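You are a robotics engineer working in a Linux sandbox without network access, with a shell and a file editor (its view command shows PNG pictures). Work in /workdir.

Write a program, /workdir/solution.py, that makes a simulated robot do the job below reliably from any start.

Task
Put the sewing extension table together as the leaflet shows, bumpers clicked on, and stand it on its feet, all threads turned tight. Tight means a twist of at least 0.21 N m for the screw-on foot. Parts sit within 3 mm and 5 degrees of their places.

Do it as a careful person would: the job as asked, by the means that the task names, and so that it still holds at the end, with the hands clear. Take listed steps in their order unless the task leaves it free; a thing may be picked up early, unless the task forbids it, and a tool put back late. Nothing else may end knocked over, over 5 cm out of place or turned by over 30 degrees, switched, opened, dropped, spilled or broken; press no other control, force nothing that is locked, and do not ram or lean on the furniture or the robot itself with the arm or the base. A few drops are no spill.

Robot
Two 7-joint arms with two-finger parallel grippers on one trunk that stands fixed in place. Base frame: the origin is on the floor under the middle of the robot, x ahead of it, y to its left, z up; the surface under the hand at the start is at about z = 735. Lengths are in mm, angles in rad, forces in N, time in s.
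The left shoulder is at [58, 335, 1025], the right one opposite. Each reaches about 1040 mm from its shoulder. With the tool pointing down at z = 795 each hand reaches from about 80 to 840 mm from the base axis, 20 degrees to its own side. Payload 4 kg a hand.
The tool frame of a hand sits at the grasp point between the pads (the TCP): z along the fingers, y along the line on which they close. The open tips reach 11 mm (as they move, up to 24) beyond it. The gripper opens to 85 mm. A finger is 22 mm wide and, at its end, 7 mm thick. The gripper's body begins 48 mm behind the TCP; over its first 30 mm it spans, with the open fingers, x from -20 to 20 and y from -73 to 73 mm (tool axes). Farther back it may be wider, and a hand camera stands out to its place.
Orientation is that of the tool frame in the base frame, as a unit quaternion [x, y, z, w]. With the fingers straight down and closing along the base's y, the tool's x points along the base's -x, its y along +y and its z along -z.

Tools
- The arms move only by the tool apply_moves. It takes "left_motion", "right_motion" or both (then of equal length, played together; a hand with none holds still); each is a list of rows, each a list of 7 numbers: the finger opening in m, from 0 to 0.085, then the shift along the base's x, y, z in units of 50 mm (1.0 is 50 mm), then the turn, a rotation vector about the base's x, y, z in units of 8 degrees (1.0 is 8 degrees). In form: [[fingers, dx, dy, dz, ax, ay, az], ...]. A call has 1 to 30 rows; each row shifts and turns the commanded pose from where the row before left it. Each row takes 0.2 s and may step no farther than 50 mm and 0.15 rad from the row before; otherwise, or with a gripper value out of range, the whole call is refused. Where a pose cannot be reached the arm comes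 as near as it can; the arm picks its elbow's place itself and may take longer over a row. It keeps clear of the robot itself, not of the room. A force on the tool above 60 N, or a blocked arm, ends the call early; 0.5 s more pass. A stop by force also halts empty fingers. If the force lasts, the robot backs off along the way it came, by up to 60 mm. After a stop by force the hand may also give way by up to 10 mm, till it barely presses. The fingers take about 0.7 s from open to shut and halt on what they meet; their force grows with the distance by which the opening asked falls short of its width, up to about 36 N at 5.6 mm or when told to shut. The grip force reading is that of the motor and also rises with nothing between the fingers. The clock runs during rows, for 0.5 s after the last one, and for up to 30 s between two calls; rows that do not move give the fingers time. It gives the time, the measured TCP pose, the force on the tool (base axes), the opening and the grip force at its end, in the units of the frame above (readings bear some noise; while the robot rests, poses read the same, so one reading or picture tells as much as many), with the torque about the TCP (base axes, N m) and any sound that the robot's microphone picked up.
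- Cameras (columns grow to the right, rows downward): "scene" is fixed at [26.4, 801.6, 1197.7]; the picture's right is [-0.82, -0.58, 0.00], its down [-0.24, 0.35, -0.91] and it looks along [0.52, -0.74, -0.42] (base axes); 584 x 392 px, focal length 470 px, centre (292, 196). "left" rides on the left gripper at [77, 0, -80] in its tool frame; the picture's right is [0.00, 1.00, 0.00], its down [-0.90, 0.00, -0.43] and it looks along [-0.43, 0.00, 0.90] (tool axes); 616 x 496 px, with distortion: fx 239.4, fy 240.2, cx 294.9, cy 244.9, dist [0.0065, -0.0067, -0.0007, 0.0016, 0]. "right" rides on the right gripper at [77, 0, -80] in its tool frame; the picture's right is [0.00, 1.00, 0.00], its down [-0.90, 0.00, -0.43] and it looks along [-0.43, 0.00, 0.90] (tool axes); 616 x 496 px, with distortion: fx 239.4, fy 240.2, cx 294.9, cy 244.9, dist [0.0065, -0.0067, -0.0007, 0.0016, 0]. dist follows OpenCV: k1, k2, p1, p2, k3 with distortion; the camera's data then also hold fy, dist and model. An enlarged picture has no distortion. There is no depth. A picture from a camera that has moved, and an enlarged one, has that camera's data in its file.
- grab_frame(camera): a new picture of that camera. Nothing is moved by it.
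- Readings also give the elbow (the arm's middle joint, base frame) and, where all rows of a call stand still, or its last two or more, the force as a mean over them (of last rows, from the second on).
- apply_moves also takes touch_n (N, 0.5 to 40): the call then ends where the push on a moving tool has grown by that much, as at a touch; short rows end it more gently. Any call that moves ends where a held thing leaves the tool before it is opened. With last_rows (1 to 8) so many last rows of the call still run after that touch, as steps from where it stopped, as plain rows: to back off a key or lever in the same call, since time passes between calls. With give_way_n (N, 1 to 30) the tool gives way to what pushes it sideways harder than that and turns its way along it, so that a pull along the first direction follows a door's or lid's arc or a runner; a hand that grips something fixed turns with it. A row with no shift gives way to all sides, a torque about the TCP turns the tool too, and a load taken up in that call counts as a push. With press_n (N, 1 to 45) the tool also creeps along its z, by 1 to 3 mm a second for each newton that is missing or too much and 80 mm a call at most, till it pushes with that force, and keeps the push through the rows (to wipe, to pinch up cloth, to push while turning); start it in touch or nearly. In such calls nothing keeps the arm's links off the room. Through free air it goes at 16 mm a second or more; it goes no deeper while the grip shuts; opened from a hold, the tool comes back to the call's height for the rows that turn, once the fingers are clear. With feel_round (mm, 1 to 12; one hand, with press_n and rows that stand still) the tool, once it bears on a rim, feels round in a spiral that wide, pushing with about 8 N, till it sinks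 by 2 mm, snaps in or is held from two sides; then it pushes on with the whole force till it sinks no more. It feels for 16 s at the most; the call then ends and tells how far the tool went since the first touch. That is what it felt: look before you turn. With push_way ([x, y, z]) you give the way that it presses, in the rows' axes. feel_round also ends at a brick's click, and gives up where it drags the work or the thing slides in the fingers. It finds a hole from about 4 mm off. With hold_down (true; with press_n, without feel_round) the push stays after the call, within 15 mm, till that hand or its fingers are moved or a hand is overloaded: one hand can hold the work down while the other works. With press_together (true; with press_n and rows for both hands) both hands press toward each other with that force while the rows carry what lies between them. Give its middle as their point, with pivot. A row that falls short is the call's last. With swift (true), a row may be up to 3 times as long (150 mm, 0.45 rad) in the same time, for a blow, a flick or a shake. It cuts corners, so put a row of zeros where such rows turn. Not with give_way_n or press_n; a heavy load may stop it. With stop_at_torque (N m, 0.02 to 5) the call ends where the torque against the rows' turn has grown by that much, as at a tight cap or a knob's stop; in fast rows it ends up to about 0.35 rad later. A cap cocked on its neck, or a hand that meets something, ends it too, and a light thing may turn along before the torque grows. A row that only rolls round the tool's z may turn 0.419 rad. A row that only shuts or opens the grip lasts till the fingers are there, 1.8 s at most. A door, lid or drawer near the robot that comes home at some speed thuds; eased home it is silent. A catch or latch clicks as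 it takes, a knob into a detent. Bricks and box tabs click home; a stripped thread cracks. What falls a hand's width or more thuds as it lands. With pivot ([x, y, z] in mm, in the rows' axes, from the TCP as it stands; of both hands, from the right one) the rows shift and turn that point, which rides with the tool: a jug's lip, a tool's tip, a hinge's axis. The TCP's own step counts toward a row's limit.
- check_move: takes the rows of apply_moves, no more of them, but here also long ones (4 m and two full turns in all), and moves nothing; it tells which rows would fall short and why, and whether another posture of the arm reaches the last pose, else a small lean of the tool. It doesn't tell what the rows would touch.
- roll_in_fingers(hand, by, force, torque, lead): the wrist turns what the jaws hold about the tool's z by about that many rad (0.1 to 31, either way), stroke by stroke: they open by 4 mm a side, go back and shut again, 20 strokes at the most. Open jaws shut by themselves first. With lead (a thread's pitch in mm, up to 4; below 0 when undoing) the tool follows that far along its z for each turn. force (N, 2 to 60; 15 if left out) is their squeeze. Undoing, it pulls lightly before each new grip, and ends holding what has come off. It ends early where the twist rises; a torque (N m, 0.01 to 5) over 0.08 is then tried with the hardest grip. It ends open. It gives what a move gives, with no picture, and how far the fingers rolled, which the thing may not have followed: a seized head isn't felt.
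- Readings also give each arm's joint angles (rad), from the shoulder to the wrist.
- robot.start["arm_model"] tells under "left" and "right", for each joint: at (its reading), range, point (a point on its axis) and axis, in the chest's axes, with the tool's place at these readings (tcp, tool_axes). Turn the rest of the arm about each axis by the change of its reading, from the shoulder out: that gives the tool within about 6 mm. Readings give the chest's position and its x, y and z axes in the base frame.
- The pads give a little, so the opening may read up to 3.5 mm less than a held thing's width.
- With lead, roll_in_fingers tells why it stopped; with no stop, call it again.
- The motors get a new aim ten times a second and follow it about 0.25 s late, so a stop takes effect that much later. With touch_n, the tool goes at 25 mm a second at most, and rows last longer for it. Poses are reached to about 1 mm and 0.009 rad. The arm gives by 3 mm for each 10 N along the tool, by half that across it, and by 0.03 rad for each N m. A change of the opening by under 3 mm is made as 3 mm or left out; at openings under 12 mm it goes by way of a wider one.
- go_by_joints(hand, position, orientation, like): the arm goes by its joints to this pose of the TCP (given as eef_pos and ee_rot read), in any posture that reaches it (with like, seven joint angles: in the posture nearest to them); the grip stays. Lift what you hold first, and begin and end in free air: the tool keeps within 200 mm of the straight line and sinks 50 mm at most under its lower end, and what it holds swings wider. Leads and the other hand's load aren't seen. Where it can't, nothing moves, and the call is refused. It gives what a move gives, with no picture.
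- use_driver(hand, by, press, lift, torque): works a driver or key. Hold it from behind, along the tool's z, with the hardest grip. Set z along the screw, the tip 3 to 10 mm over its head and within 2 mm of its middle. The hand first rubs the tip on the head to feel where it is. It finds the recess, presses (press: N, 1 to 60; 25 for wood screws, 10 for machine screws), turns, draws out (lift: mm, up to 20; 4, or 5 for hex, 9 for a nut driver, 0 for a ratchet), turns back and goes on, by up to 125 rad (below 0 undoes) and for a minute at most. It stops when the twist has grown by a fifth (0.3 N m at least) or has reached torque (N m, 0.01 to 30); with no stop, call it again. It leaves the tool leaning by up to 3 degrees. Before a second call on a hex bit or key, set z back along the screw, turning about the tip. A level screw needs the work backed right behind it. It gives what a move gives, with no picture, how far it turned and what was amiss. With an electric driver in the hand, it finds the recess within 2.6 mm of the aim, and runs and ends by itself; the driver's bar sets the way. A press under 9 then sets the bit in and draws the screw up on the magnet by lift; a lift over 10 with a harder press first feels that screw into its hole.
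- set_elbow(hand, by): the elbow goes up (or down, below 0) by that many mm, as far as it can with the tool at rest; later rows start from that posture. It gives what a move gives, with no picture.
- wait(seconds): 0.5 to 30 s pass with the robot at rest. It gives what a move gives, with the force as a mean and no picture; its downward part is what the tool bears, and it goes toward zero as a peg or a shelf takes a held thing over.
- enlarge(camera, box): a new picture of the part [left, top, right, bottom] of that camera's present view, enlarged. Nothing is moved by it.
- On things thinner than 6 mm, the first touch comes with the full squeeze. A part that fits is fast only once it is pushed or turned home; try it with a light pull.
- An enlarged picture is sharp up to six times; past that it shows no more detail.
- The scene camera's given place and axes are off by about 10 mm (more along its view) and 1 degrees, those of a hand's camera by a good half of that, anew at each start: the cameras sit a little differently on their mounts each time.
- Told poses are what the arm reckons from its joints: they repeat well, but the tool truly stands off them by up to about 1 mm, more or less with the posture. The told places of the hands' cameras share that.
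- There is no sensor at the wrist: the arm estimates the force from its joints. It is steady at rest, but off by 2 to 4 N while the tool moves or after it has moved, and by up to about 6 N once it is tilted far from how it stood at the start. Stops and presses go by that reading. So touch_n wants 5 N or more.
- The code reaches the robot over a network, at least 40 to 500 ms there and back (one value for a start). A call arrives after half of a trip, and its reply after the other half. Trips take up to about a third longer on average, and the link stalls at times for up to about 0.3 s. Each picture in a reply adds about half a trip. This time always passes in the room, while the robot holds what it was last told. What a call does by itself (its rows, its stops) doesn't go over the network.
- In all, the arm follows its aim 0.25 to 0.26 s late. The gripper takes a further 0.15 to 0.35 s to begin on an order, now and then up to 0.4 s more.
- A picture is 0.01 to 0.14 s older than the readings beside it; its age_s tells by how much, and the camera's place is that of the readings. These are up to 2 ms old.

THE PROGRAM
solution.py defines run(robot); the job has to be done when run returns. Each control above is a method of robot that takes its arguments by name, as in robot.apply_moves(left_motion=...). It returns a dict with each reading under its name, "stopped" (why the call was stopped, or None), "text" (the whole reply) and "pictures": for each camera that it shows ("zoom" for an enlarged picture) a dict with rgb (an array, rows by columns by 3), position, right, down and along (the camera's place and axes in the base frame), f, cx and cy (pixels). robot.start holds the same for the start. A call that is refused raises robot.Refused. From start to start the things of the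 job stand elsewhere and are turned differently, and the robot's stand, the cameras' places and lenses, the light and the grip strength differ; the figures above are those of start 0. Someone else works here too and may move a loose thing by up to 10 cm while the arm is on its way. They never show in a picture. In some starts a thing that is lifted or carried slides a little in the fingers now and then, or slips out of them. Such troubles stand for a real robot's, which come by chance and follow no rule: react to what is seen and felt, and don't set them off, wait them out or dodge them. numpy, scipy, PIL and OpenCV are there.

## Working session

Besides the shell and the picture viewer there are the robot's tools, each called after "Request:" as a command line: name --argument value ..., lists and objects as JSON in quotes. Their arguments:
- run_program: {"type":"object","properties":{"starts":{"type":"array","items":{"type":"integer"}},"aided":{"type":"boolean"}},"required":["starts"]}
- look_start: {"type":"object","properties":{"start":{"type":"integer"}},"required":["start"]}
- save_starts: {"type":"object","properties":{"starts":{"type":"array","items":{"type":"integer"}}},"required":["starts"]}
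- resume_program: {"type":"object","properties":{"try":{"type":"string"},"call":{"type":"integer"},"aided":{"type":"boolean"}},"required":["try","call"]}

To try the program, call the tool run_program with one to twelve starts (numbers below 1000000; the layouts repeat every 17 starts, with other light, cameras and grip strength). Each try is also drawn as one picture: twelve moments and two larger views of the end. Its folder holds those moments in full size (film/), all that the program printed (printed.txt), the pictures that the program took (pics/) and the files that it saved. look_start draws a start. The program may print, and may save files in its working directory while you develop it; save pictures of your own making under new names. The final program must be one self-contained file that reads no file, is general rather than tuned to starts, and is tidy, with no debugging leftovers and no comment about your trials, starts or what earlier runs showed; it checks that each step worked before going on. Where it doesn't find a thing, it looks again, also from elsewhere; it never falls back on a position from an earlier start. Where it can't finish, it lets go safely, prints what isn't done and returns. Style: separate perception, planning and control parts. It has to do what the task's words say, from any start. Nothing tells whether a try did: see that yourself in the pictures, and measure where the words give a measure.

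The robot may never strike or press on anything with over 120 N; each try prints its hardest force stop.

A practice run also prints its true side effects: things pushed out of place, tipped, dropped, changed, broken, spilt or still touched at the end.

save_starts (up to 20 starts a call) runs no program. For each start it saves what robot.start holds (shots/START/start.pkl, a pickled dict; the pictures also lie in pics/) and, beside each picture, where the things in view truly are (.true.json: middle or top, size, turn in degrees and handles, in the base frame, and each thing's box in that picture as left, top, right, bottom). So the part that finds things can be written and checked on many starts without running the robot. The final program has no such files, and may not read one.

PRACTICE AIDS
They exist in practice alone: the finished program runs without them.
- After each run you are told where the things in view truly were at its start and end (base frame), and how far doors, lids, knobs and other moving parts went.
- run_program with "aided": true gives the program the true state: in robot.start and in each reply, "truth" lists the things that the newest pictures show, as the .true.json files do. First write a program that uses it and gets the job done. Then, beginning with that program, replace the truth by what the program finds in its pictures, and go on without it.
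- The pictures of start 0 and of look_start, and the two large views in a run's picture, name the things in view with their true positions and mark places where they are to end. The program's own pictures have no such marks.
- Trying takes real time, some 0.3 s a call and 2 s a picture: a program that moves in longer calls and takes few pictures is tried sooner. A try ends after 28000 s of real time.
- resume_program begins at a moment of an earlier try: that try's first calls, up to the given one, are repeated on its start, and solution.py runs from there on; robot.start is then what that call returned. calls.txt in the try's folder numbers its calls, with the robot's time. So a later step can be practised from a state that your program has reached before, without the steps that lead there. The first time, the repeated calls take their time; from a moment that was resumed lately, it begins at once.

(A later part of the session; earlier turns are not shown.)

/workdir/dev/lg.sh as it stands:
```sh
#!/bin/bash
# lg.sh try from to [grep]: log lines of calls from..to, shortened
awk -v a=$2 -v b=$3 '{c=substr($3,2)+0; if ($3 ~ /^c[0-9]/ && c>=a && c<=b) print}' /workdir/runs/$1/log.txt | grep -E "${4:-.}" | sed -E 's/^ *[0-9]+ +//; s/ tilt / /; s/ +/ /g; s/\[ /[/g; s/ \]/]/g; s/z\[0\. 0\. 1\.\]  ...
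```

```bash
cd /workdir; G="taken|PRINT|in hand|slide|heard|probe|line up|slip on|seat | top "; W=150 dev/lg.sh 021_start46 195 275 "$G"; echo; W=150 dev/lg.sh 021_start50 185 265 "$G"
```

```text
360.0 c196 v76 slip on [0.43 -0.8 0.15] [-1.3 -0.1 3.1]
363.5 c199 v77 top <[434.75 51.95 750.29] [-0. -0.] m1.00 c20.3 n240 d0.19> [0.09 0.1 -0.2] -0.00
363.5 c199 v77 seat brace <[519.78 50.89 753.69] [-0.16 0.] m0.85 c9.8 n154 d0.78> [0.16 0.04 -0.6]
393.3 c212 v81 taken [-0.04 0.15 0.06] 22.00
393.3 c213 v82 in hand <[-29.55 -0.26 22.05] [-0. -0.75] m0.83 c13.7 n96 d1.08>
402.1 c216 v83 top <[433.97 51.25 749.39] [0. -0.] m1.00 c16.8 n186 d0.21> [-0.78 -0.7 0.14] -0.00
404.3 c218 v84 top <[433.97 51.04 749.15] [-0. 0.] m1.00 c19.8 n144 d0.21> [-0. -0.21 -0.24] -0.03
404.3 c218 v84 line up 0.64 [0.59 -0.22 -0.83]
405.4 c220 v85 top <[433.99 51. 749.09] [-0. 0.] m1.00 c19.6 n145 d0.21> [0.02 -0.04 -0.06] 0.00
405.4 c220 v85 line up 0.56 [-0.23 0.21 -0.28]
405.4 c221 v86 in hand <[-28.57 -0.14 23.42] [-0. -1.49] m0.72 c6.4 n83 d1.20>
405.4 c221 v86 slide 1.92
407.9 c222 v86 probe [0. 0. 0.] 5.95 [0.27 0.32 -5.95]
412.1 c224 v86 slip on [1.07 0.72 0.65] [0.5 1.1 3.4]
415.2 c227 v87 top <[434.17 51.02 749.41] [-0. 0.] m1.00 c17.6 n241 d0.18> [0.18 0.02 0.32] 0.02
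415.2 c227 v87 seat brace <[349.56 52.09 753.13] [-0.05 0.02] m0.88 c7.6 n161 d0.64> [-0.16 0.38 -0.28]
433.3 c239 v91 taken [0.09 -0.39 -0.23] 20.50
433.3 c240 v92 in hand <[0.29 0.07 19.85] [-0.01 -0.81] m1.00 c6.5 n29 d2.71>
437.0 c243 v93 top <[434.49 51.74 749.89] [0. -0.] m1.00 c18.3 n183 d0.35> [0.32 0.72 0.39] 0.05
439.3 c245 v94 top <[434.65 51.68 750.01] [0. -0.] m1.00 c16.6 n167 d0.35> [0.15 -0.07 0.12] 0.01
439.3 c245 v94 line up 1.10 [0.55 -0.93 -0.04]
440.3 c247 v95 top <[434.52 51.76 750.06] [0. -0.] m1.00 c17.1 n167 d0.35> [-0.12 0.09 0.05] -0.01
440.3 c247 v95 line up 0.32 [-0.15 -0.24 0.21]
440.3 c248 v96 in hand <[0.37 0.07 19.96] [-0.01 -1.2] m1.00 c4.6 n29 d2.71>
440.3 c248 v96 slide 0.30
443.1 c249 v96 probe [0. 0. 0.] 6.33 [-0.61 -0.08 -6.33]
446.1 c251 v96 PRINT Trying again: the leg did not go on.

376.2 c186 v72 in hand <[-30.51 -0.38 20.37] [-0.01 0.04] m0.90 c17.5 n131 d0.56>
376.2 c186 v72 slide 1.33
378.9 c187 v72 probe [0. 0. 0.] 6.38 [-0.28 -0.3 -6.38]
383.7 c189 v72 slip on [0.22 0.1 0.12] [-2.5 -2.1 2.4]
387.4 c192 v73 top <[439.13 58.01 749.09] [0. 0.] m1.00 c23.7 n231 d0.17> [-0.05 0.11 -0.1] 0.02
387.4 c192 v73 seat brace <[353.85 58.35 752.64] [-0.21 -0.01] m0.90 c10.7 n164 d0.64> [0.18 -0.29 -0.45]
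406.1 c203 v77 taken [-0.04 -0.23 0.1] 21.80
406.1 c204 v78 in hand <[-0.05 0.09 19.81] [-0. -1.17] m1.00 c6.1 n36 d2.36>
412.1 c207 v79 top <[439.22 57.97 750.6] [-0. -0.] m1.00 c15.5 n250 d0.35> [0.09 -0.03 0.4] 0.08
414.7 c209 v80 top <[439.25 57.96 750.89] [0. -0.] m1.00 c14.4 n235 d0.31> [0.03 -0.01 0.29] -0.01
414.7 c209 v80 line up 1.54 [-0.35 -1.38 0.17]
416.0 c211 v81 top <[439.32 57.87 750.97] [0. -0.] m1.00 c13.6 n236 d0.31> [0.07 -0.1 0.08] -0.00
416.0 c211 v81 line up 0.85 [0.22 0.73 1.09]
417.4 c213 v82 top <[439.21 57.73 750.93] [-0. -0.] m1.00 c14.5 n235 d0.31> [-0.11 -0.13 -0.04] -0.01
417.4 c213 v82 line up 0.38 [-0.13 -0.23 0.86]
417.4 c214 v83 in hand <[0.17 0.11 19.51] [-0. -1.6] m1.00 c4.6 n36 d2.43>
417.4 c214 v83 slide 0.18
420.5 c215 v83 probe [0. 0. 0.] 5.63 [0.14 0.23 -5.63]
424.7 c217 v83 slip on [0.54 -0.07 -0.13] [-0.4 2.5 4.3]
427.5 c220 v84 top <[439.37 57.85 750.88] [-0. 0.] m1.00 c11.9 n296 d0.34> [0.15 0.12 -0.05] 0.05
427.5 c221 v85 seat leg <[354.02 -66.77 782.61] [-0.03 -0.08] m0.98 c4.4 n57 d0.79> [-0.03 0.16 0.73]
445.4 c231 v89 taken [0.3 0.29 0.79] 20.70
445.4 c232 v90 in hand <[0.74 0.06 20.7] [0. -0.89] m1.00 c6.4 n32 d2.55>
452.3 c235 v91 top <[439.3 57.7 750.68] [0. -0.] m1.00 c23.1 n144 d0.25> [-0.07 -0.15 0.41] -0.02
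454.9 c237 v92 top <[439.25 57.75 750.8] [0. -0.] m1.00 c25.0 n110 d0.25> [-0.06 0.05 0.11] -0.01
454.9 c237 v92 line up 0.27 [0.07 0.21 0.67]
454.9 c238 v93 in hand <[0.62 0.03 20.73] [0.01 -0.94] m1.00 c3.5 n32 d2.53>
454.9 c238 v93 slide 0.11
458.0 c239 v93 probe [0. 0. 0.] 5.49 [0.38 -0.84 -5.49]
460.7 c241 v93 PRINT Trying again: the leg did not go on.
467.2 c246 v94 top <[439.26 57.38 750.75] [0. -0.] m1.00 c23.5 n125 d0.27> [0.01 -0.37 -0.05] -0.02
469.9 c248 v95 top <[439.58 57.63 750.79] [0. -0.] m1.00 c22.8 n112 d0.25> [0.32 0.25 0.04] -0.00
469.9 c248 v95 line up 0.60 [-0.27 0.22 0.03]
469.9 c249 v96 in hand <[0.55 0.04 20.72] [0. -0.86] m1.00 c3.5 n30 d2.60>
469.9 c249 v96 slide 0.16
472.9 c250 v96 probe [0. 0. 0.] 5.48 [-0.11 -0.16 -5.48]
478.3 c253 v96 slip on [0.29 -0.16 0.12] [0.5 2.1 6.1]
481.5 c256 v97 top <[439.58 57.16 750.89] [0. -0.] m1.00 c15.3 n175 d0.26> [-0. -0.47 0.1] -0.02
481.5 c257 v98 seat leg <[355.28 182.64 781.] [0.06 -0.01] m0.95 c3.9 n53 d0.80> [-0.03 0.04 -0.89]
```

```bash
cd /workdir; ls; ls runs | tail -20; cat dev/src/44_handling.py
```

```text
dev
pics
runs
shots
solution.py
start0
tools
view
015_start19
015_start20
015_start22
015_start27
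016_start19
017_start19
018_start19
019_start27
020_start123
020_start34
020_start35
020_start39
021_start41
021_start42
021_start43
021_start46
021_start47
021_start49
021_start50
021_start52
# ======================================================================================
# Control: handling parts
# ======================================================================================

HOVER = 5.0         # between a part and the tip of its stud or pin, while it is lined up
LINED_UP = 0.6      # how far it may then be off to the side
MOST_SLIDE = {BUMPER: 1.5, BRACE: 3.0, LEG: 1.5, FOOT: 1.8}
PROBES = np.vstack([np.zeros(3), 0.7 * circle(4), 1.5 * circle(7)])
IN_HAND = (3, 0.3, 3, 0.003, 0.1, 0.003)


def go_above(scene, arm, tool):
    above = carry_pose(scene, tool, arm.skin())
    now = arm.pose
    if length(above.p - now.p) > 40 or length(turn_of(above.R @ now.R.T)) > 0.3:
        travel(scene, arm, above)
    elif arm.move(above):
        raise Setback(f"the {arm.side} hand was stopped on its way")


def descend(arm, tool, gentle=6.0):
    """Goes down to a pose, feeling its way, the last of it slowly. Gives how far above it the tool ends."""
    now = arm.pose
    turning = tool.shifted(Z * min(gentle, max(now.p[2] - tool.p[2], 0)))
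    arm.play(arm.rows(now, turning, pace=20) + arm.rows(turning, tool, pace=1.6), touch_n=TOUCH)
    return arm.pose.p[2] - tool.p[2]


def look_at_load(arm):
    """The held part's pose in the tool frame, as the hand's camera shows it."""
    part = arm.load.grip.part
    view = arm.look() if arm.load.part.kind is BRACE else arm.look(arm.pose.put(part.p), 34)
    fit = locate_load(arm.load.part.kind, part, view, IN_HAND)
    note("in hand", fit)
    return fit.pose


def holds(arm):
    return abs(arm.opening - arm.load.grip.width + 1) < 4


def let_go(scene, arm, opening):
    arm.set_fingers(opening)
    if arm.load:
        scene.held.remove(arm.load.part.kind)
    arm.load = None


def take(scene, transfer):
    arm, part, grip = transfer.arm, transfer.part, transfer.grip
    get_ready(scene, arm, grip.opening)
    go_above(scene, arm, grip.tool)
    if descend(arm, grip.tool, gentle=3) > 1.5:
        raise Setback(f"the fingers met something on their way to the {part.kind.name}")
    missed_by = arm.look().tool.take(grip.tool.p)
    grip.part = grip.part.shifted(missed_by * (1, 0, 1))
    arm.set_fingers(0)
    arm.load = transfer
    scene.loose.remove(part)
    scene.held.append(part.kind)
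    note("taken", missed_by, arm.opening)
    if not holds(arm):
        let_go(scene, arm, grip.opening)
        raise Setback(f"the fingers missed the {part.kind.name}")
    transfer.first_sight = look_at_load(arm)
    rise(scene, arm)


def push(scene, nudge):
    arm = nudge.arm
    get_ready(scene, arm, 0)
    go_above(scene, arm, nudge.start)
    if descend(arm, nudge.start, gentle=3) < 1.5:
        arm.shift(nudge.shift, pace=3, touch_n=TOUCH)
        arm.shift(-3 * unit(nudge.shift))
    rise(scene, arm)


def check_load(arm):
    """Makes sure that the part is still in the fingers. One that has slid is no longer fitted directly."""
    transfer = arm.load
    kind = transfer.part.kind
    if not holds(arm):
        raise Setback(f"the {kind.name} slipped out of the fingers")
    if transfer.direct:
        slide = apparent_shift(kind, arm.camera, transfer.first_sight, look_at_load(arm))
        note("slide", slide)
        if slide > MOST_SLIDE[kind]:
            transfer.direct = False
            raise Setback(f"the {kind.name} slid in the fingers")


def set_down(scene, arm):
    transfer = arm.load
    kind, tool = transfer.part.kind, plan_setting_down(scene, transfer)
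    if tool is None:
        raise Setback(f"no room to set the {kind.name} down")
    transfer.direct = False
    go_above(scene, arm, tool)
    check_load(arm)
    if descend(arm, tool.shifted(-4 * Z), gentle=12) > 20:
        raise Setback(f"the {kind.name} met something on its way down")
    pose = tool @ transfer.grip.part
    let_go(scene, arm, transfer.grip.opening)
    if kind.reversible and abs(pose.z[2]) > 0.9:
        pose = Pose(pose.p, axes(Z, pose.x))
    scene.loose.append(Part(kind, pose))
    rise(scene, arm)


def line_up(scene, arm, facing):
    """Brings the held part just above the tip of its stud or pin. Gives the tool's pose at the seat."""
    seat, grip = arm.load.seat, arm.load.grip
    lift = (seat.approach + HOVER) * Z
    if descend(arm, seated_tool(scene, seat, scene.top.R @ facing, grip.part).shifted(lift), gentle=0) > 2:
        raise Setback(f"the {seat.kind.name} met something above its seat")
    points = grip.part.put(seat.kind.skin)
    for _ in range(4):
        tool = glance_at_top(scene, arm)
        seated = seated_tool(scene, seat, scene.top.R @ facing, grip.part)
        miss = length(level(seated.put(points) - tool.put(points))).max()
        note("line up", miss, seated.p + lift - tool.p)
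        if miss < LINED_UP:
            break
        arm.play(arm.rows(tool, seated.at_height(tool.p[2])))
    return seated


def lower(arm, height, pace, touch):
    """Goes straight down to a height, or till it touches."""
    arm.play(arm.rows(arm.pose, arm.pose.at_height(height), pace), touch_n=touch)
    return arm.pose.p[2]


def find_mouth(arm, seat, seated):
    """Feels round the aim till the held part sinks on to its stud or pin. Gives whether it did."""
    mouth = seated.shifted(seat.approach * Z)
    sinks = min(3.5, seat.approach - seat.kind.drive - 3)
    for count, probe in enumerate(PROBES):
        if count:
            arm.move(arm.pose.at_height(mouth.p[2] + 3))
            arm.move(mouth.shifted(probe + 3 * Z))
        depth = mouth.p[2] - lower(arm, mouth.p[2] - 6, 1.5, TOUCH)
        note("probe", probe, depth, arm.pose.p - mouth.p)
        if depth > sinks:
            return True
    return False


def slip_on(arm, seat, seated):
    """Lowers the held part on to its seat, as far as it goes without being driven. Gives whether it got there."""
    if not find_mouth(arm, seat, seated):
        return False
    if seat.kind is FOOT:
        return True
    height = seated.p[2]
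    for touch in (TOUCH, 2 * TOUCH):
        if arm.pose.p[2] > height + 6:
            lower(arm, height + 3, 20, touch)
        if arm.pose.p[2] < height + 6 and lower(arm, height - 2, 1.3, touch) < height + seat.kind.drive + 2:
            return True
    return False


def mount(scene, arm):
    """Puts the held part on its seat, and makes sure that it sits there."""
    transfer = arm.load
    seat, tool = transfer.seat, plan_mounting(scene, transfer)
    if tool is None:
        transfer.direct = False
        raise Setback(f"the {arm.side} hand cannot put the {seat.kind.name} on its seat")
    facing = (tool @ transfer.grip.part).x @ scene.top.R
    go_above(scene, arm, tool)
    sight_top(scene, arm)
    seated = line_up(scene, arm, facing)
    check_load(arm)
    arm.link.sounds.clear()
    if not (slip_on(arm, seat, seated) and holds(arm)):
        raise Setback(f"the {seat.kind.name} did not go on")
    note("slip on", arm.pose.p - seated.p, arm.reading("ft_force"))
    if seat.kind is FOOT:
        start_thread(scene, arm, seat)
    let_go(scene, arm, transfer.grip.opening)
    seat.filled, seat.presses = True, 0
    if seat.kind is BUMPER:
        click_on(scene, arm, seat)
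    leave_seat(scene, arm, seat)


def leave_seat(scene, arm, seat):
    """Lifts the hand off a fitted part, and makes sure that the part has stayed."""
    rise(scene, arm)
    if not check_seat(scene, arm, seat):
        seat.filled = False
        raise Setback(f"the {seat.kind.name} does not show on its seat")


def has_clicked(arm):
    return any("snap" in sound or "click" in sound for sound in arm.link.sounds)


def click_on(scene, arm, seat):
    """Presses the bumper under the hand with the shut fingers, harder each time, till it clicks."""
    tool = arm.pose.at_height(scene.top.p[2] + BUMPER.height + tip_reach(0))
    if not has_clicked(arm):
        arm.move(tool.shifted((BUMPER.drive + 6) * Z))
        arm.set_fingers(0)
        descend(arm, tool.shifted(-3 * Z), gentle=12)
    for force in (25, 35, 45):
        if not has_clicked(arm):
            arm.play([arm.row()] * 10, press_n=force)
            note("press", force, arm.pose.p - tool.p, arm.reading("ft_force"))
    if not has_clicked(arm):
        arm.shift(-20 * Z, pace=2)
        note("shove", arm.pose.p - tool.p, arm.reading("ft_force"))
    seat.home, seat.presses = has_clicked(arm), seat.presses + 1


def press_again(scene, arms, seat):
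    """Goes back to a bumper that sits on its pin without having clicked."""
    arm, facing = plan_pressing(scene, arms, seat)
    if arm is None:
        raise Setback("no hand can reach the bumper")
    get_ready(scene, arm, BUMPER.width + 2 * SLACKS[0])
    go_above(scene, arm, over_bumper(scene, seat, facing))
    sight_top(scene, arm)
    if descend(arm, over_bumper(scene, seat, facing), gentle=0) > 2:
        raise Setback("the fingers met something on their way to a bumper")
    arm.link.sounds.clear()
    click_on(scene, arm, seat)
    leave_seat(scene, arm, seat)
```

```bash
cd /workdir; cat dev/src/50_job.py; cat dev/src/40_arms.py
```

```text
# ======================================================================================
# The job
# ======================================================================================

MOST_SETBACKS, MOST_STEPS, MOST_PRESSES = 30, 120, 3


def make_room(scene, arms, kind):
    """Pushes a part of a kind, or else one that lies next to it, into the open, if that can be done."""
    wanted = [part for part in scene.loose if part.kind is kind]
    beside = [part for part in scene.loose if part.kind is not kind
              and any(gap(part.solids(), other.pose.put(kind.skin)) < 25 for other in wanted)]
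    for part in wanted + beside:
        nudge = plan_nudging(scene, arms, part)
        if nudge is not None:
            push(scene, nudge)
            return


def fetch(scene, arms, kind):
    """Takes up the next part of a kind, after a close look at it with the hand that takes it."""
    transfer, examiners = plan_next(scene, arms, kind), []
    if transfer is None:
        make_room(scene, arms, kind)
        raise Setback(f"no {kind.name} was found that a hand can take")
    while transfer is not None and transfer.arm not in examiners:
        inspect(scene, transfer)
        examiners.append(transfer.arm)
        seats = [transfer.seat] + [seat for seat in scene.open_seats(kind) if seat is not transfer.seat]
        transfer = plan_for(scene, arms, transfer.part, seats)
    if transfer is not None:
        take(scene, transfer)


def next_step(scene, arms):
    """Does the next thing that the leaflet asks for. Gives whether there was one."""
    for arm in arms:
        if arm.load:
            park(scene, arm.other)
            (mount if arm.load.direct and arm.load.failures < 2 else set_down)(scene, arm)
            return True
    for seat in scene.seats:
        if seat.kind is BUMPER and seat.filled and not seat.home and seat.presses < MOST_PRESSES:
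            press_again(scene, arms, seat)
            return True
    for kind in KINDS:
        if scene.open_seats(kind):
            fetch(scene, arms, kind)
            return True
    for seat in scene.seats:
        if seat.kind is FOOT and not seat.home:
            screw_home(scene, arms, seat)
            return True
    if not is_on_its_feet(scene.top):
        turn_over(scene, arms)
        return True
    return False


def back_off(scene, arms):
    """Frees the hands of everything but a part that they carry, and lifts them clear."""
    arms[0].link.call("wait", seconds=1.5)
    for arm in arms:
        if arm.load and holds(arm):
            arm.load.failures += 1
        else:
            let_go(scene, arm, max(arm.opening + 8, 40))
        rise(scene, arm)


def finish(scene, arms):
    setbacks, stale = 0, False
    for _ in range(MOST_STEPS):
        try:
            if stale and all(arm.load is None or arm.load.failures % 3 == 0 for arm in arms):
                look_round(scene, arms)
                stale = False
            checkpoint(scene, arms)
            if not next_step(scene, arms):
                return
        except (Setback, ValueError) as setback:     # the latter from pictures that no shape can be fitted to
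            print(f"Trying again: {setback}.")
            setbacks, stale = setbacks + 1, True
            if setbacks > MOST_SETBACKS:
                raise GaveUp(f"too many setbacks, the last being that {setback}") from None
            back_off(scene, arms)
    raise GaveUp("it took too many steps")


def stand_down(scene, arms):
    """Puts down whatever the hands still hold, and takes them clear."""
    for arm in arms:
        with contextlib.suppress(Setback):
            if arm.load and holds(arm):
                set_down(scene, arm)
        if arm.load and holds(arm):
            lower(arm, BENCH_HEIGHT, 20, TOUCH)
        let_go(scene, arm, max(arm.opening + 8, 40))
        rise(scene, arm)
    for arm in arms:
        with contextlib.suppress(Setback):
            park(scene, arm)


def left_to_do(scene):
    """What is missing from the job, in words."""
    faults = [f"a {seat.kind.name} is not fitted" for seat in scene.seats if not seat.filled]
    for kind, fault in ((BUMPER, "a bumper has not clicked"), (FOOT, "a foot is not tight")):
        faults += [fault for seat in scene.seats if seat.kind is kind and seat.filled and not seat.home]
    if scene.top is None or not is_on_its_feet(scene.top):
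        faults.append("the table does not stand on its feet")
    return faults


def run(robot):
    scene, arms = Scene(), make_arms(robot)
    try:
        find_workplace(scene, arms)
        finish(scene, arms)
    except Exception as reason:     # whatever went wrong, the hands have to let go safely
        print(f"Giving up: {reason}.")
    stand_down(scene, arms)
    faults = left_to_do(scene)
    print(f"Not done: {'; '.join(faults)}." if faults else "Done: the table is put together and stands on its feet.")
# ======================================================================================
# Control: the arms
# ======================================================================================

SHIFT_UNIT, TURN_UNIT, MOST_ROWS = 50.0, 8 * DEG, 30
TOUCH = 8.0


class Link:
    """The robot's calls, its newest readings and what it has heard."""

    def __init__(self, robot):
        self.robot, self.readings, self.sounds = robot, robot.start, []

    def call(self, name, **arguments):
        try:
            reply = getattr(self.robot, name)(**arguments)
        except self.robot.Refused as refusal:
            raise Refusal(f"the robot refused {name}: {refusal}") from None
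        if "left_eef_pos" in reply:
            self.readings = reply
        self.sounds += [line for line in reply["text"].splitlines() if line.startswith("heard")]
        return reply


class Arm:
    """One arm with its hand and camera."""

    def __init__(self, link, side):
        self.link, self.side, self.other = link, side, None
        self.chain = Chain(link.readings, side)
        self.camera = Camera(link.readings["pictures"][side], self.pose)
        self.asked_opening = min(self.opening, FULLY_OPEN)
        self.load = None    # the transfer under way

    def reading(self, name):
        return np.array(self.link.readings[f"{self.side}_{name}"], float)

    @property
    def pose(self):
        return Pose(self.reading("eef_pos"), Rotation.from_quat(self.reading("ee_rot")).as_matrix())

    @property
    def joints(self):
        return self.reading("joint angles")

    @property
    def opening(self):
        return float(self.reading("opening"))

    def skin(self):
        """Points on the hand and its load, in the tool frame."""
        points = hand_skin(self.opening)
        return points if self.load is None else np.vstack([points, self.load.grip.part.put(self.load.part.kind.skin)])

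    def row(self, shift=np.zeros(3), vector=np.zeros(3)):
        return [self.asked_opening / 1000, *map(float, shift / SHIFT_UNIT), *map(float, vector / TURN_UNIT)]

    def rows(self, start, end, pace=40.0, turn_pace=0.1):
        shift, vector = end.p - start.p, turn_of(end.R @ start.R.T)
        count = int(max(length(shift) / pace, length(vector) / turn_pace)) + 1
        return [self.row(shift / count, vector / count)] * count

    def play(self, rows, **options):
        """Runs rows of motion. Gives the reason if they were stopped."""
        for first in range(0, len(rows), MOST_ROWS):
            motion = {f"{self.side}_motion": rows[first:first + MOST_ROWS]}
            stopped = self.link.call("apply_moves", **motion, **options)["stopped"]
            if stopped:
                return stopped
        return None

    def move(self, pose, pace=40.0, **options):
        """Goes straight to a pose."""
        return self.play(self.rows(self.pose, pose, pace), **options)

    def shift(self, shift, pace=40.0, **options):
        return self.move(self.pose.shifted(shift), pace, **options)

    def set_fingers(self, opening):
        opening = float(np.clip(opening, 0, FULLY_OPEN))
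        if opening != self.asked_opening:
            self.asked_opening = opening
            self.play([self.row()])

    def swing_to(self, joints, pose=None):
        """Goes by the joints to a posture, or else straight to its pose. Gives the reason if it was stopped."""
        pose = pose or self.chain.forward(joints)[0]
        try:
            return self.link.call("go_by_joints", hand=self.side, position=pose.p.tolist(), like=joints.tolist(),
                                  orientation=Rotation.from_matrix(pose.R).as_quat().tolist())["stopped"]
        except Refusal:
            note("REFUSED", self.joints, joints)
            if abs(joints - self.joints).max() < 0.3:
                return self.move(pose)
            return self.swing_to((self.joints + joints) / 2) or self.swing_to(joints, pose)

    def look(self, point=None, radius=None):
        """A picture: the whole view, or an enlargement of a ball about a point."""
        if point is None:
            picture = self.link.call("grab_frame", camera=self.side)["pictures"][self.side]
            self.camera.note(picture, self.pose)
        else:
            lens, seen = self.camera.lens, self.camera.pose(self.pose).take(point)
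            ring = lens.project(seen + radius * circle(8) @ axes(seen, X).T)
            half = np.clip(np.ptp(ring, axis=0) / 2, lens.size / 12, lens.size / 2)
            centre = np.clip(ring.mean(axis=0), half, lens.size - half)
            box = [*map(float, centre - half), *map(float, centre + half)]
            picture = self.link.call("enlarge", camera=self.side, box=box)["pictures"]["zoom"]
        return View(picture, self.camera, self.opening, (self.other.pose, self.other.opening))


def make_arms(robot):
    link = Link(robot)
    left, right = Arm(link, "left"), Arm(link, "right")
    left.other, right.other = right, left
    return left, right


def rise(scene, arm):
    above = carry_pose(scene, arm.pose, arm.skin())
    if above.p[2] > arm.pose.p[2] + 15:
        arm.move(above, pace=25)


def travel(scene, arm, pose):
    """Takes the tool through free air to a pose at or above carrying height."""
    goal = arm.chain.reach(pose)
    if goal is None:
        raise Setback(f"the {arm.side} hand cannot reach there")
    route = Router(scene, arm).route(arm.joints, goal)
    if route is None:
        raise Setback(f"no free way for the {arm.side} hand")
    for joints in route:
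        stopped = arm.swing_to(joints, pose if joints is goal else None)
        if stopped:
            raise Setback(f"the {arm.side} hand was stopped on its way: {stopped}")


def park(scene, arm):
    pose = park_pose(scene, arm)
    if length(arm.pose.p - pose.p) > 20:
        rise(scene, arm)
        travel(scene, arm, pose)


def get_ready(scene, arm, opening):
    """Takes the other hand out of the way, lifts this one and sets its fingers."""
    park(scene, arm.other)
    rise(scene, arm)
    arm.set_fingers(opening)
```

```bash
cd /workdir; cat dev/lg.sh; ls runs/021_start52; grep -n -i "did not go on\|Trying again" runs/021_start*/printed.txt; grep -n -B14 "did not go on" runs/021_start52/log.txt | cut -c1-260 | head -90
```

```text
#!/bin/bash
# lg.sh try from to [grep]: log lines of calls from..to, shortened
awk -v a=$2 -v b=$3 '{c=substr($3,2)+0; if ($3 ~ /^c[0-9]/ && c>=a && c<=b) print}' /workdir/runs/$1/log.txt | grep -E "${4:-.}" | sed -E 's/^ *[0-9]+ +//; s/ tilt / /; s/ +/ /g; s/\[ /[/g; s/ \]/]/g; s/z\[0\. 0\. 1\.\] //; s/stopped apply_moves stopped in row/stop row/; s/: the force on the tool changed.*/ touch/' | cut -c1-${W:-150}
calls.txt
ck
film
film.png
log.txt
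pics
printed.txt
solution.py
views
runs/021_start42/printed.txt:1:c139 Trying again: the left hand was stopped on its way: stopped (left hand): the held thing left the tool; the commanded pose is now the measured one.
runs/021_start42/printed.txt:2:c192 Trying again: the brace slipped out of the fingers.
runs/021_start42/printed.txt:3:c431 Trying again: the fingers missed the foot.
runs/021_start46/printed.txt:1:c107 Trying again: the fingers missed the bumper.
runs/021_start46/printed.txt:2:c251 Trying again: the leg did not go on.
runs/021_start49/printed.txt:1:c146 Trying again: the fingers met something on their way to the brace.
runs/021_start49/printed.txt:2:c249 Trying again: the leg slipped out of the fingers.
runs/021_start49/printed.txt:3:c456 Trying again: the foot met something on its way down.
runs/021_start50/printed.txt:1:c241 Trying again: the leg did not go on.
runs/021_start52/printed.txt:1:c110 Trying again: the bumper slid in the fingers.
runs/021_start52/printed.txt:2:c267 Trying again: the brace did not go on.
runs/021_start52/printed.txt:3:c286 Trying again: the brace did not go on.
runs/021_start52/printed.txt:4:c335 Trying again: the right hand was stopped on its way: stopped (right hand): the held thing left the tool; the commanded pose is now the measured one.
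runs/021_start52/printed.txt:5:c435 Trying again: the leg did not go on.
107-  529  462.2 c251 v94 CHECKPOINT xx.o........
108-  537  468.8 c253 v95 top <[534.21  54.58 749.16] tilt [0. 0.] m1.00 c17.6 n195 d0.38> [1.24 0.48 0.09] -0.04
109-  541  471.0 c255 v96 top <[534.32  54.78 749.16] tilt [-0.  0.] m1.00 c23.1 n194 d0.18> [ 0.11  0.21 -0.01] -0.01
110-  541  471.0 c255 v96 line up 1.23 [ 0.45  0.48 -0.47]
111-  544  471.9 c257 v97 top <[534.68  54.93 749.34] tilt [0. 0.] m1.00 c22.0 n194 d0.19> [0.36 0.15 0.19] -0.08
112-  544  471.9 c257 v97 line up 0.96 [ 0.43  0.15 -0.05]
113-  547  472.8 c259 v98 top <[534.52  54.85 749.52] tilt [-0.  0.] m1.00 c22.0 n190 d0.19> [-0.16 -0.08  0.18] 0.01
114-  547  472.8 c259 v98 line up 0.75 [-0.59  0.46 -0.48]
115-  550  473.7 c261 v99 top <[534.52  55.13 749.2 ] tilt [-0.  0.] m1.00 c21.5 n190 d0.19> [ 0.01  0.29 -0.32] -0.05
116-  550  473.7 c261 v99 line up 0.63 [-0.03  0.38 -0.04]
117-  553  474.6 c263 v100 in hand <[-28.64   0.    24.08] tilt [0.  3.2] m0.63 c5.9 n99 d0.65>
118-  553  474.6 c263 v100 slide 1.77
119-  558  476.9 c264 v100 probe [0. 0. 0.] 6.07 [-0.76  0.54 -6.07]
120-  570  481.2 c266 v100   stopped apply_moves stopped in row 5 (right hand): the force on the tool changed by as much as was asked; the commanded pose now l
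121:  574  482.8 c267 v100 PRINT Trying again: the brace did not go on.
122-  584  487.4 c270 v100 CHECKPOINT xx.o........
123-  586  488.2 c272 v101 top <[534.42  55.85 749.27] tilt [0. 0.] m1.00 c17.2 n194 d0.38> [-0.1   0.72  0.07] -0.04
124-  588  490.4 c274 v102 top <[534.67  55.81 749.41] tilt [-0.  0.] m1.00 c21.8 n190 d0.19> [ 0.25 -0.04  0.13] -0.02
125-  588  490.4 c274 v102 line up 0.78 [-0.26 -0.43 -0.15]
126-  589  491.3 c276 v103 top <[534.66  55.9  749.31] tilt [-0.  0.] m1.00 c20.8 n193 d0.18> [-0.01  0.09 -0.1 ] -0.00
127-  589  491.3 c276 v103 line up 1.13 [ 0.49 -0.06 -0.13]
128-  591  492.1 c278 v104 top <[534.65  55.87 749.27] tilt [-0.  0.] m1.00 c23.1 n193 d0.18> [-0.01 -0.03 -0.03] -0.01
129-  591  492.1 c278 v104 line up 1.15 [0.51 0.05 0.11]
130-  592  493.0 c280 v105 top <[534.54  55.61 749.11] tilt [-0.  0.] m1.00 c22.4 n185 d0.19> [-0.12 -0.26 -0.16] 0.00
131-  592  493.0 c280 v105 line up 1.24 [-0.31 -0.53  0.68]
132-  594  493.9 c282 v106 in hand <[-28.77   0.19  24.81] tilt [0.   0.14] m0.74 c8.5 n117 d0.81>
133-  594  493.9 c282 v106 slide 1.36
134-  597  496.2 c283 v106 probe [0. 0. 0.] 7.08 [-0.11 -0.02 -7.08]
135-  607  500.4 c285 v106   stopped apply_moves stopped in row 5 (right hand): the force on the tool changed by as much as was asked; the commanded pose now l
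136:  611  502.0 c286 v106 PRINT Trying again: the brace did not go on.
--
183-  822  704.7 c419 v156 examine P[702.64 125.27 766.88] z[0. 0. 1.] yaw -0.00 moved [ 0.74  0.26 -1.56]
184-  829  712.2 c423 v157 taken [-0.11  0.11 -0.35] 20.40
185-  830  712.2 c424 v158 in hand <[ 0.38 -0.15 19.47] tilt [ 0.01 -0.43] m1.00 c5.1 n30 d2.55>
186-  832  713.9 c425 v158 CHECKPOINT xxoo.o......
187-  837  717.9 c427 v159 top <[533.53  55.67 749.5 ] tilt [0. 0.] m0.98 c18.4 n187 d0.26> [0.08 0.04 0.11] -0.06
188-  841  720.1 c429 v160 top <[533.38  55.45 749.66] tilt [ 0. -0.] m1.00 c18.3 n158 d0.27> [-0.15 -0.22  0.16] 0.00
189-  841  720.1 c429 v160 line up 0.79 [0.62 0.3  0.99]
190-  842  721.0 c431 v161 top <[533.44  55.73 749.74] tilt [0. 0.] m0.99 c16.6 n157 d0.27> [0.06 0.28 0.08] 0.02
191-  842  721.0 c431 v161 line up 0.53 [-0.19 -0.04  1.01]
192-  843  721.0 c432 v162 in hand <[ 0.42 -0.16 19.42] tilt [ 0.02 -0.45] m1.00 c3.8 n30 d2.55>
193-  843  721.0 c432 v162 slide 0.02
194-  845  723.2 c433 v162 probe [0. 0. 0.] 5.29 [ 0.48  0.11 -5.29]
195-  848  724.5 c434 v162   stopped apply_moves stopped in row 2 (left hand): the force on the tool changed by as much as was asked; the commanded pose now li
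196-  850  725.7 c435 v162   stopped apply_moves stopped in row 1 (left hand): the force on the tool changed by as much as was asked; the commanded pose now li
197:  850  725.7 c435 v162 PRINT Trying again: the leg did not go on.
```

```bash
cd /workdir; sed -n '119,121p;134,136p;194,197p' runs/021_start52/log.txt; grep -n -B5 "did not go on" runs/021_start46/log.txt runs/021_start50/log.txt | cut -c1-500; sed -n '264,270p;283,288p' runs/021_start52/calls.txt | cut -c1-400; cat dev/hooks.py
```

```text
  558  476.9 c264 v100 probe [0. 0. 0.] 6.07 [-0.76  0.54 -6.07]
  570  481.2 c266 v100   stopped apply_moves stopped in row 5 (right hand): the force on the tool changed by as much as was asked; the commanded pose now l
  574  482.8 c267 v100 PRINT Trying again: the brace did not go on.
  597  496.2 c283 v106 probe [0. 0. 0.] 7.08 [-0.11 -0.02 -7.08]
  607  500.4 c285 v106   stopped apply_moves stopped in row 5 (right hand): the force on the tool changed by as much as was asked; the commanded pose now l
  611  502.0 c286 v106 PRINT Trying again: the brace did not go on.
  845  723.2 c433 v162 probe [0. 0. 0.] 5.29 [ 0.48  0.11 -5.29]
  848  724.5 c434 v162   stopped apply_moves stopped in row 2 (left hand): the force on the tool changed by as much as was asked; the commanded pose now li
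  850  725.7 c435 v162   stopped apply_moves stopped in row 1 (left hand): the force on the tool changed by as much as was asked; the commanded pose now li
  850  725.7 c435 v162 PRINT Trying again: the leg did not go on.
runs/021_start46/log.txt-106-  493  440.3 c248 v96 in hand <[ 0.37  0.07 19.96] tilt [-0.01 -1.2 ] m1.00 c4.6 n29 d2.71>
runs/021_start46/log.txt-107-  493  440.3 c248 v96 slide 0.30
runs/021_start46/log.txt-108-  496  443.1 c249 v96 probe [0. 0. 0.] 6.33 [-0.61 -0.08 -6.33]
runs/021_start46/log.txt-109-  501  444.8 c250 v96   stopped apply_moves stopped in row 2 (left hand): the held thing left the tool; the commanded pose is now the measured one
runs/021_start46/log.txt-110-  505  446.1 c251 v96   stopped apply_moves stopped in row 2 (left hand): the force on the tool changed by as much as was asked; the commanded pose now li
runs/021_start46/log.txt:111:  505  446.1 c251 v96 PRINT Trying again: the leg did not go on.
--
runs/021_start50/log.txt-119-  529  454.9 c238 v93 in hand <[ 0.62  0.03 20.73] tilt [ 0.01 -0.94] m1.00 c3.5 n32 d2.53>
runs/021_start50/log.txt-120-  529  454.9 c238 v93 slide 0.11
runs/021_start50/log.txt-121-  532  458.0 c239 v93 probe [0. 0. 0.] 5.49 [ 0.38 -0.84 -5.49]
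runs/021_start50/log.txt-122-  535  459.4 c240 v93   stopped apply_moves stopped in row 1 (left hand): the force on the tool changed by as much as was asked; the commanded pose now li
runs/021_start50/log.txt-123-  539  460.7 c241 v93   stopped apply_moves stopped in row 1 (left hand): the force on the tool changed by as much as was asked; the commanded pose now li
runs/021_start50/log.txt:124:  539  460.7 c241 v93 PRINT Trying again: the leg did not go on.
264 476.9 s apply_moves
265 479.5 s apply_moves
266 481.2 s apply_moves
267 482.8 s apply_moves
268 484.9 s wait
269 486.0 s apply_moves
270 487.4 s apply_moves
283 496.2 s apply_moves
284 498.9 s apply_moves
285 500.4 s apply_moves
286 502.0 s apply_moves
287 504.0 s wait
288 505.2 s apply_moves
# ---- development hooks (never in the final file)
import pickle, time as _time, os as _os, sys as _sys, json as _json, traceback as _tb
np.set_printoptions(precision=2, suppress=True, linewidth=220)
_D = dict(link=None, calls=0, views=[], ck=0, t0=_time.time())
def _fmt(x):
    if isinstance(x, Fit): return f'<{x.pose.p} tilt {turn_of(axes(x.pose.z*np.sign(x.pose.z[2]),X))[:2]/DEG} m{x.match:.2f} c{x.contrast:.1f} n{x.count} d{x.doubt:.2f}>'
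    if isinstance(x, Pose): return f'P{x.p} z{x.z} yaw {np.arctan2(x.x[1],x.x[0])/DEG:.2f}'
    if isinstance(x, (float, np.floating)): return f'{x:.2f}'
    return str(x)
def note(*a):
    t = _D['link'].readings.get('t', 0) if _D['link'] else 0
    with open('log.txt', 'a') as f: f.write(f"{_time.time()-_D['t0']:5.0f} {t:6.1f} c{_D['calls']} v{len(_D['views'])} " + ' '.join(map(_fmt, a)) + '\n')
_print = print
def print(*a):
    e = _sys.exc_info()[1]
    if e is not None and not isinstance(e, (Setback, GaveUp)): note(_tb.format_exc())
    note('PRINT', *a); _print(f"c{_D['calls']}", *a)
_call = Link.call
def _hcall(self, name, **k):
    _D['link'] = self
    _D['calls'] += 1
    r = _call(self, name, **k)
    if r.get('stopped'): note('  stopped', name, r['stopped'][:110])
    tx = r.get('text', '')
    for line in tx.split('\n'):
        if 'heard' in line or 'short' in line: note('  text', line[:200])
    return r
Link.call = _hcall
_look = Arm.look
def _hlook(self, *a):
    v = _look(self, *a); c = self.camera
    _os.makedirs('views', exist_ok=True)
    pickle.dump(dict(rgb=cv2.imencode('.jpg', v.rgb, [cv2.IMWRITE_JPEG_QUALITY, 97, cv2.IMWRITE_JPEG_SAMPLING_FACTOR, cv2.IMWRITE_JPEG_SAMPLING_FACTOR_444])[1], lens=vars(v.lens), told=(v.told.p, v.told.R), opening=v.opening, side=self.side,
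                     other=(v.other_hand[0].p, v.other_hand[0].R, v.other_hand[1]), cam=((c.mount.p, c.mount.R), (c.error.p, c.error.R), c.white), by=_sys._getframe(1).f_code.co_name,
                     load=self.load and (self.load.part.kind.name, self.load.grip.part.p, self.load.grip.part.R)), open(f"views/{len(_D['views'])}.pkl", 'wb'))
    _D['views'].append(0)
    return v
Arm.look = _hlook
class _P(pickle.Pickler):
    def persistent_id(s, o):
        if isinstance(o, Kind): return 'K' + o.name
        if isinstance(o, Link): return 'L'
        if isinstance(o, type) and globals().get(o.__name__) is o: return 'C' + o.__name__
class _U(pickle.Unpickler):
    def persistent_load(s, i):
        if i == 'L': return _D['link']
        return globals()[i[1:]] if i[0] == 'C' else {k.name: k for k in KINDS}[i[1:]]
def checkpoint(scene, arms):
    _os.makedirs('ck', exist_ok=True)
    _P(open(f"ck/{_D['calls']}.pkl", 'wb')).dump((scene, arms, {k: v for k, v in _D["link"].readings.items() if k != "pictures"}))
    note('CHECKPOINT', ''.join('x' if s.home else 'o' if s.filled else '.' for s in scene.seats))
def _wrap(name, show):
    f = globals()[name]
    def g(*a, **k):
        r = f(*a, **k); note(name, *show(r, *a)); return r
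    globals()[name] = g
def _tr(t): return ['None'] if t is None else [t.arm.side, t.part.kind.name, t.part.pose, 'direct' if t.direct else 'shift', t.seat.pose.p, 'tool', t.grip.tool, f'slack {t.grip.slack}']
_wrap('plan_next', lambda r, *a: _tr(r))
_wrap('examine', lambda r, s, p, v: [r, 'moved', None if r is None else r.p - p.pose.p])
_wrap('closed_end', lambda r, *a: [r])
_wrap('calibrate', lambda r, c, *a: [r, c.error.p, turn_of(c.error.R) / DEG])
_wrap('list_loose_parts', lambda r, s, v: [f'{p.kind.name}{p.pose.p.round()}' for p in s.loose])
_wrap('find_leaflet', lambda r, *a: [r and r.pose, r and r.half])
MOST_SETBACKS = 12
def tru(arm):
    if not _D.get('aided'): return ''
    r=_call(arm.link,'grab_frame',camera=arm.side); out=[]; _D['calls'] += 1
    for t in r.get('truth') or []:
        c=t['centre']
        if 'foot' in t['name'] and length(level(np.array(c,float)-arm.pose.p))<30: out.append(f"foot {c} {t['yaw']}")
        if 'table top' in t['name']: out.append(f"top {c[:2]} {t['yaw']}")
    return ' '.join(out)
_run = run
def run(robot):
    _D['aided'] = 'truth' in robot.start
    try:
        if 'arm_model' in robot.start and not robot.start.get('t'): return _run(robot)
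        cfg = _json.load(open('/workdir/dev/resume.json'))
        _D['link'] = Link(robot); _D['calls'] = cfg['call']; _D['aided'] = cfg.get('aided')
        scene, arms, _ = _U(open(f"/workdir/runs/{cfg['try']}/ck/{cfg.get('ck', cfg['call'])}.pkl", 'rb')).load()
        if cfg.get('do'): globals().update(scene=scene, arms=arms, robot=robot); exec(open(cfg['do']).read(), globals()); return
        try: finish(scene, arms)
        except (GaveUp, Setback) as e: print('Not done:', e)
    except Exception:
        note(_tb.format_exc()); raise
    finally: note('END')
```

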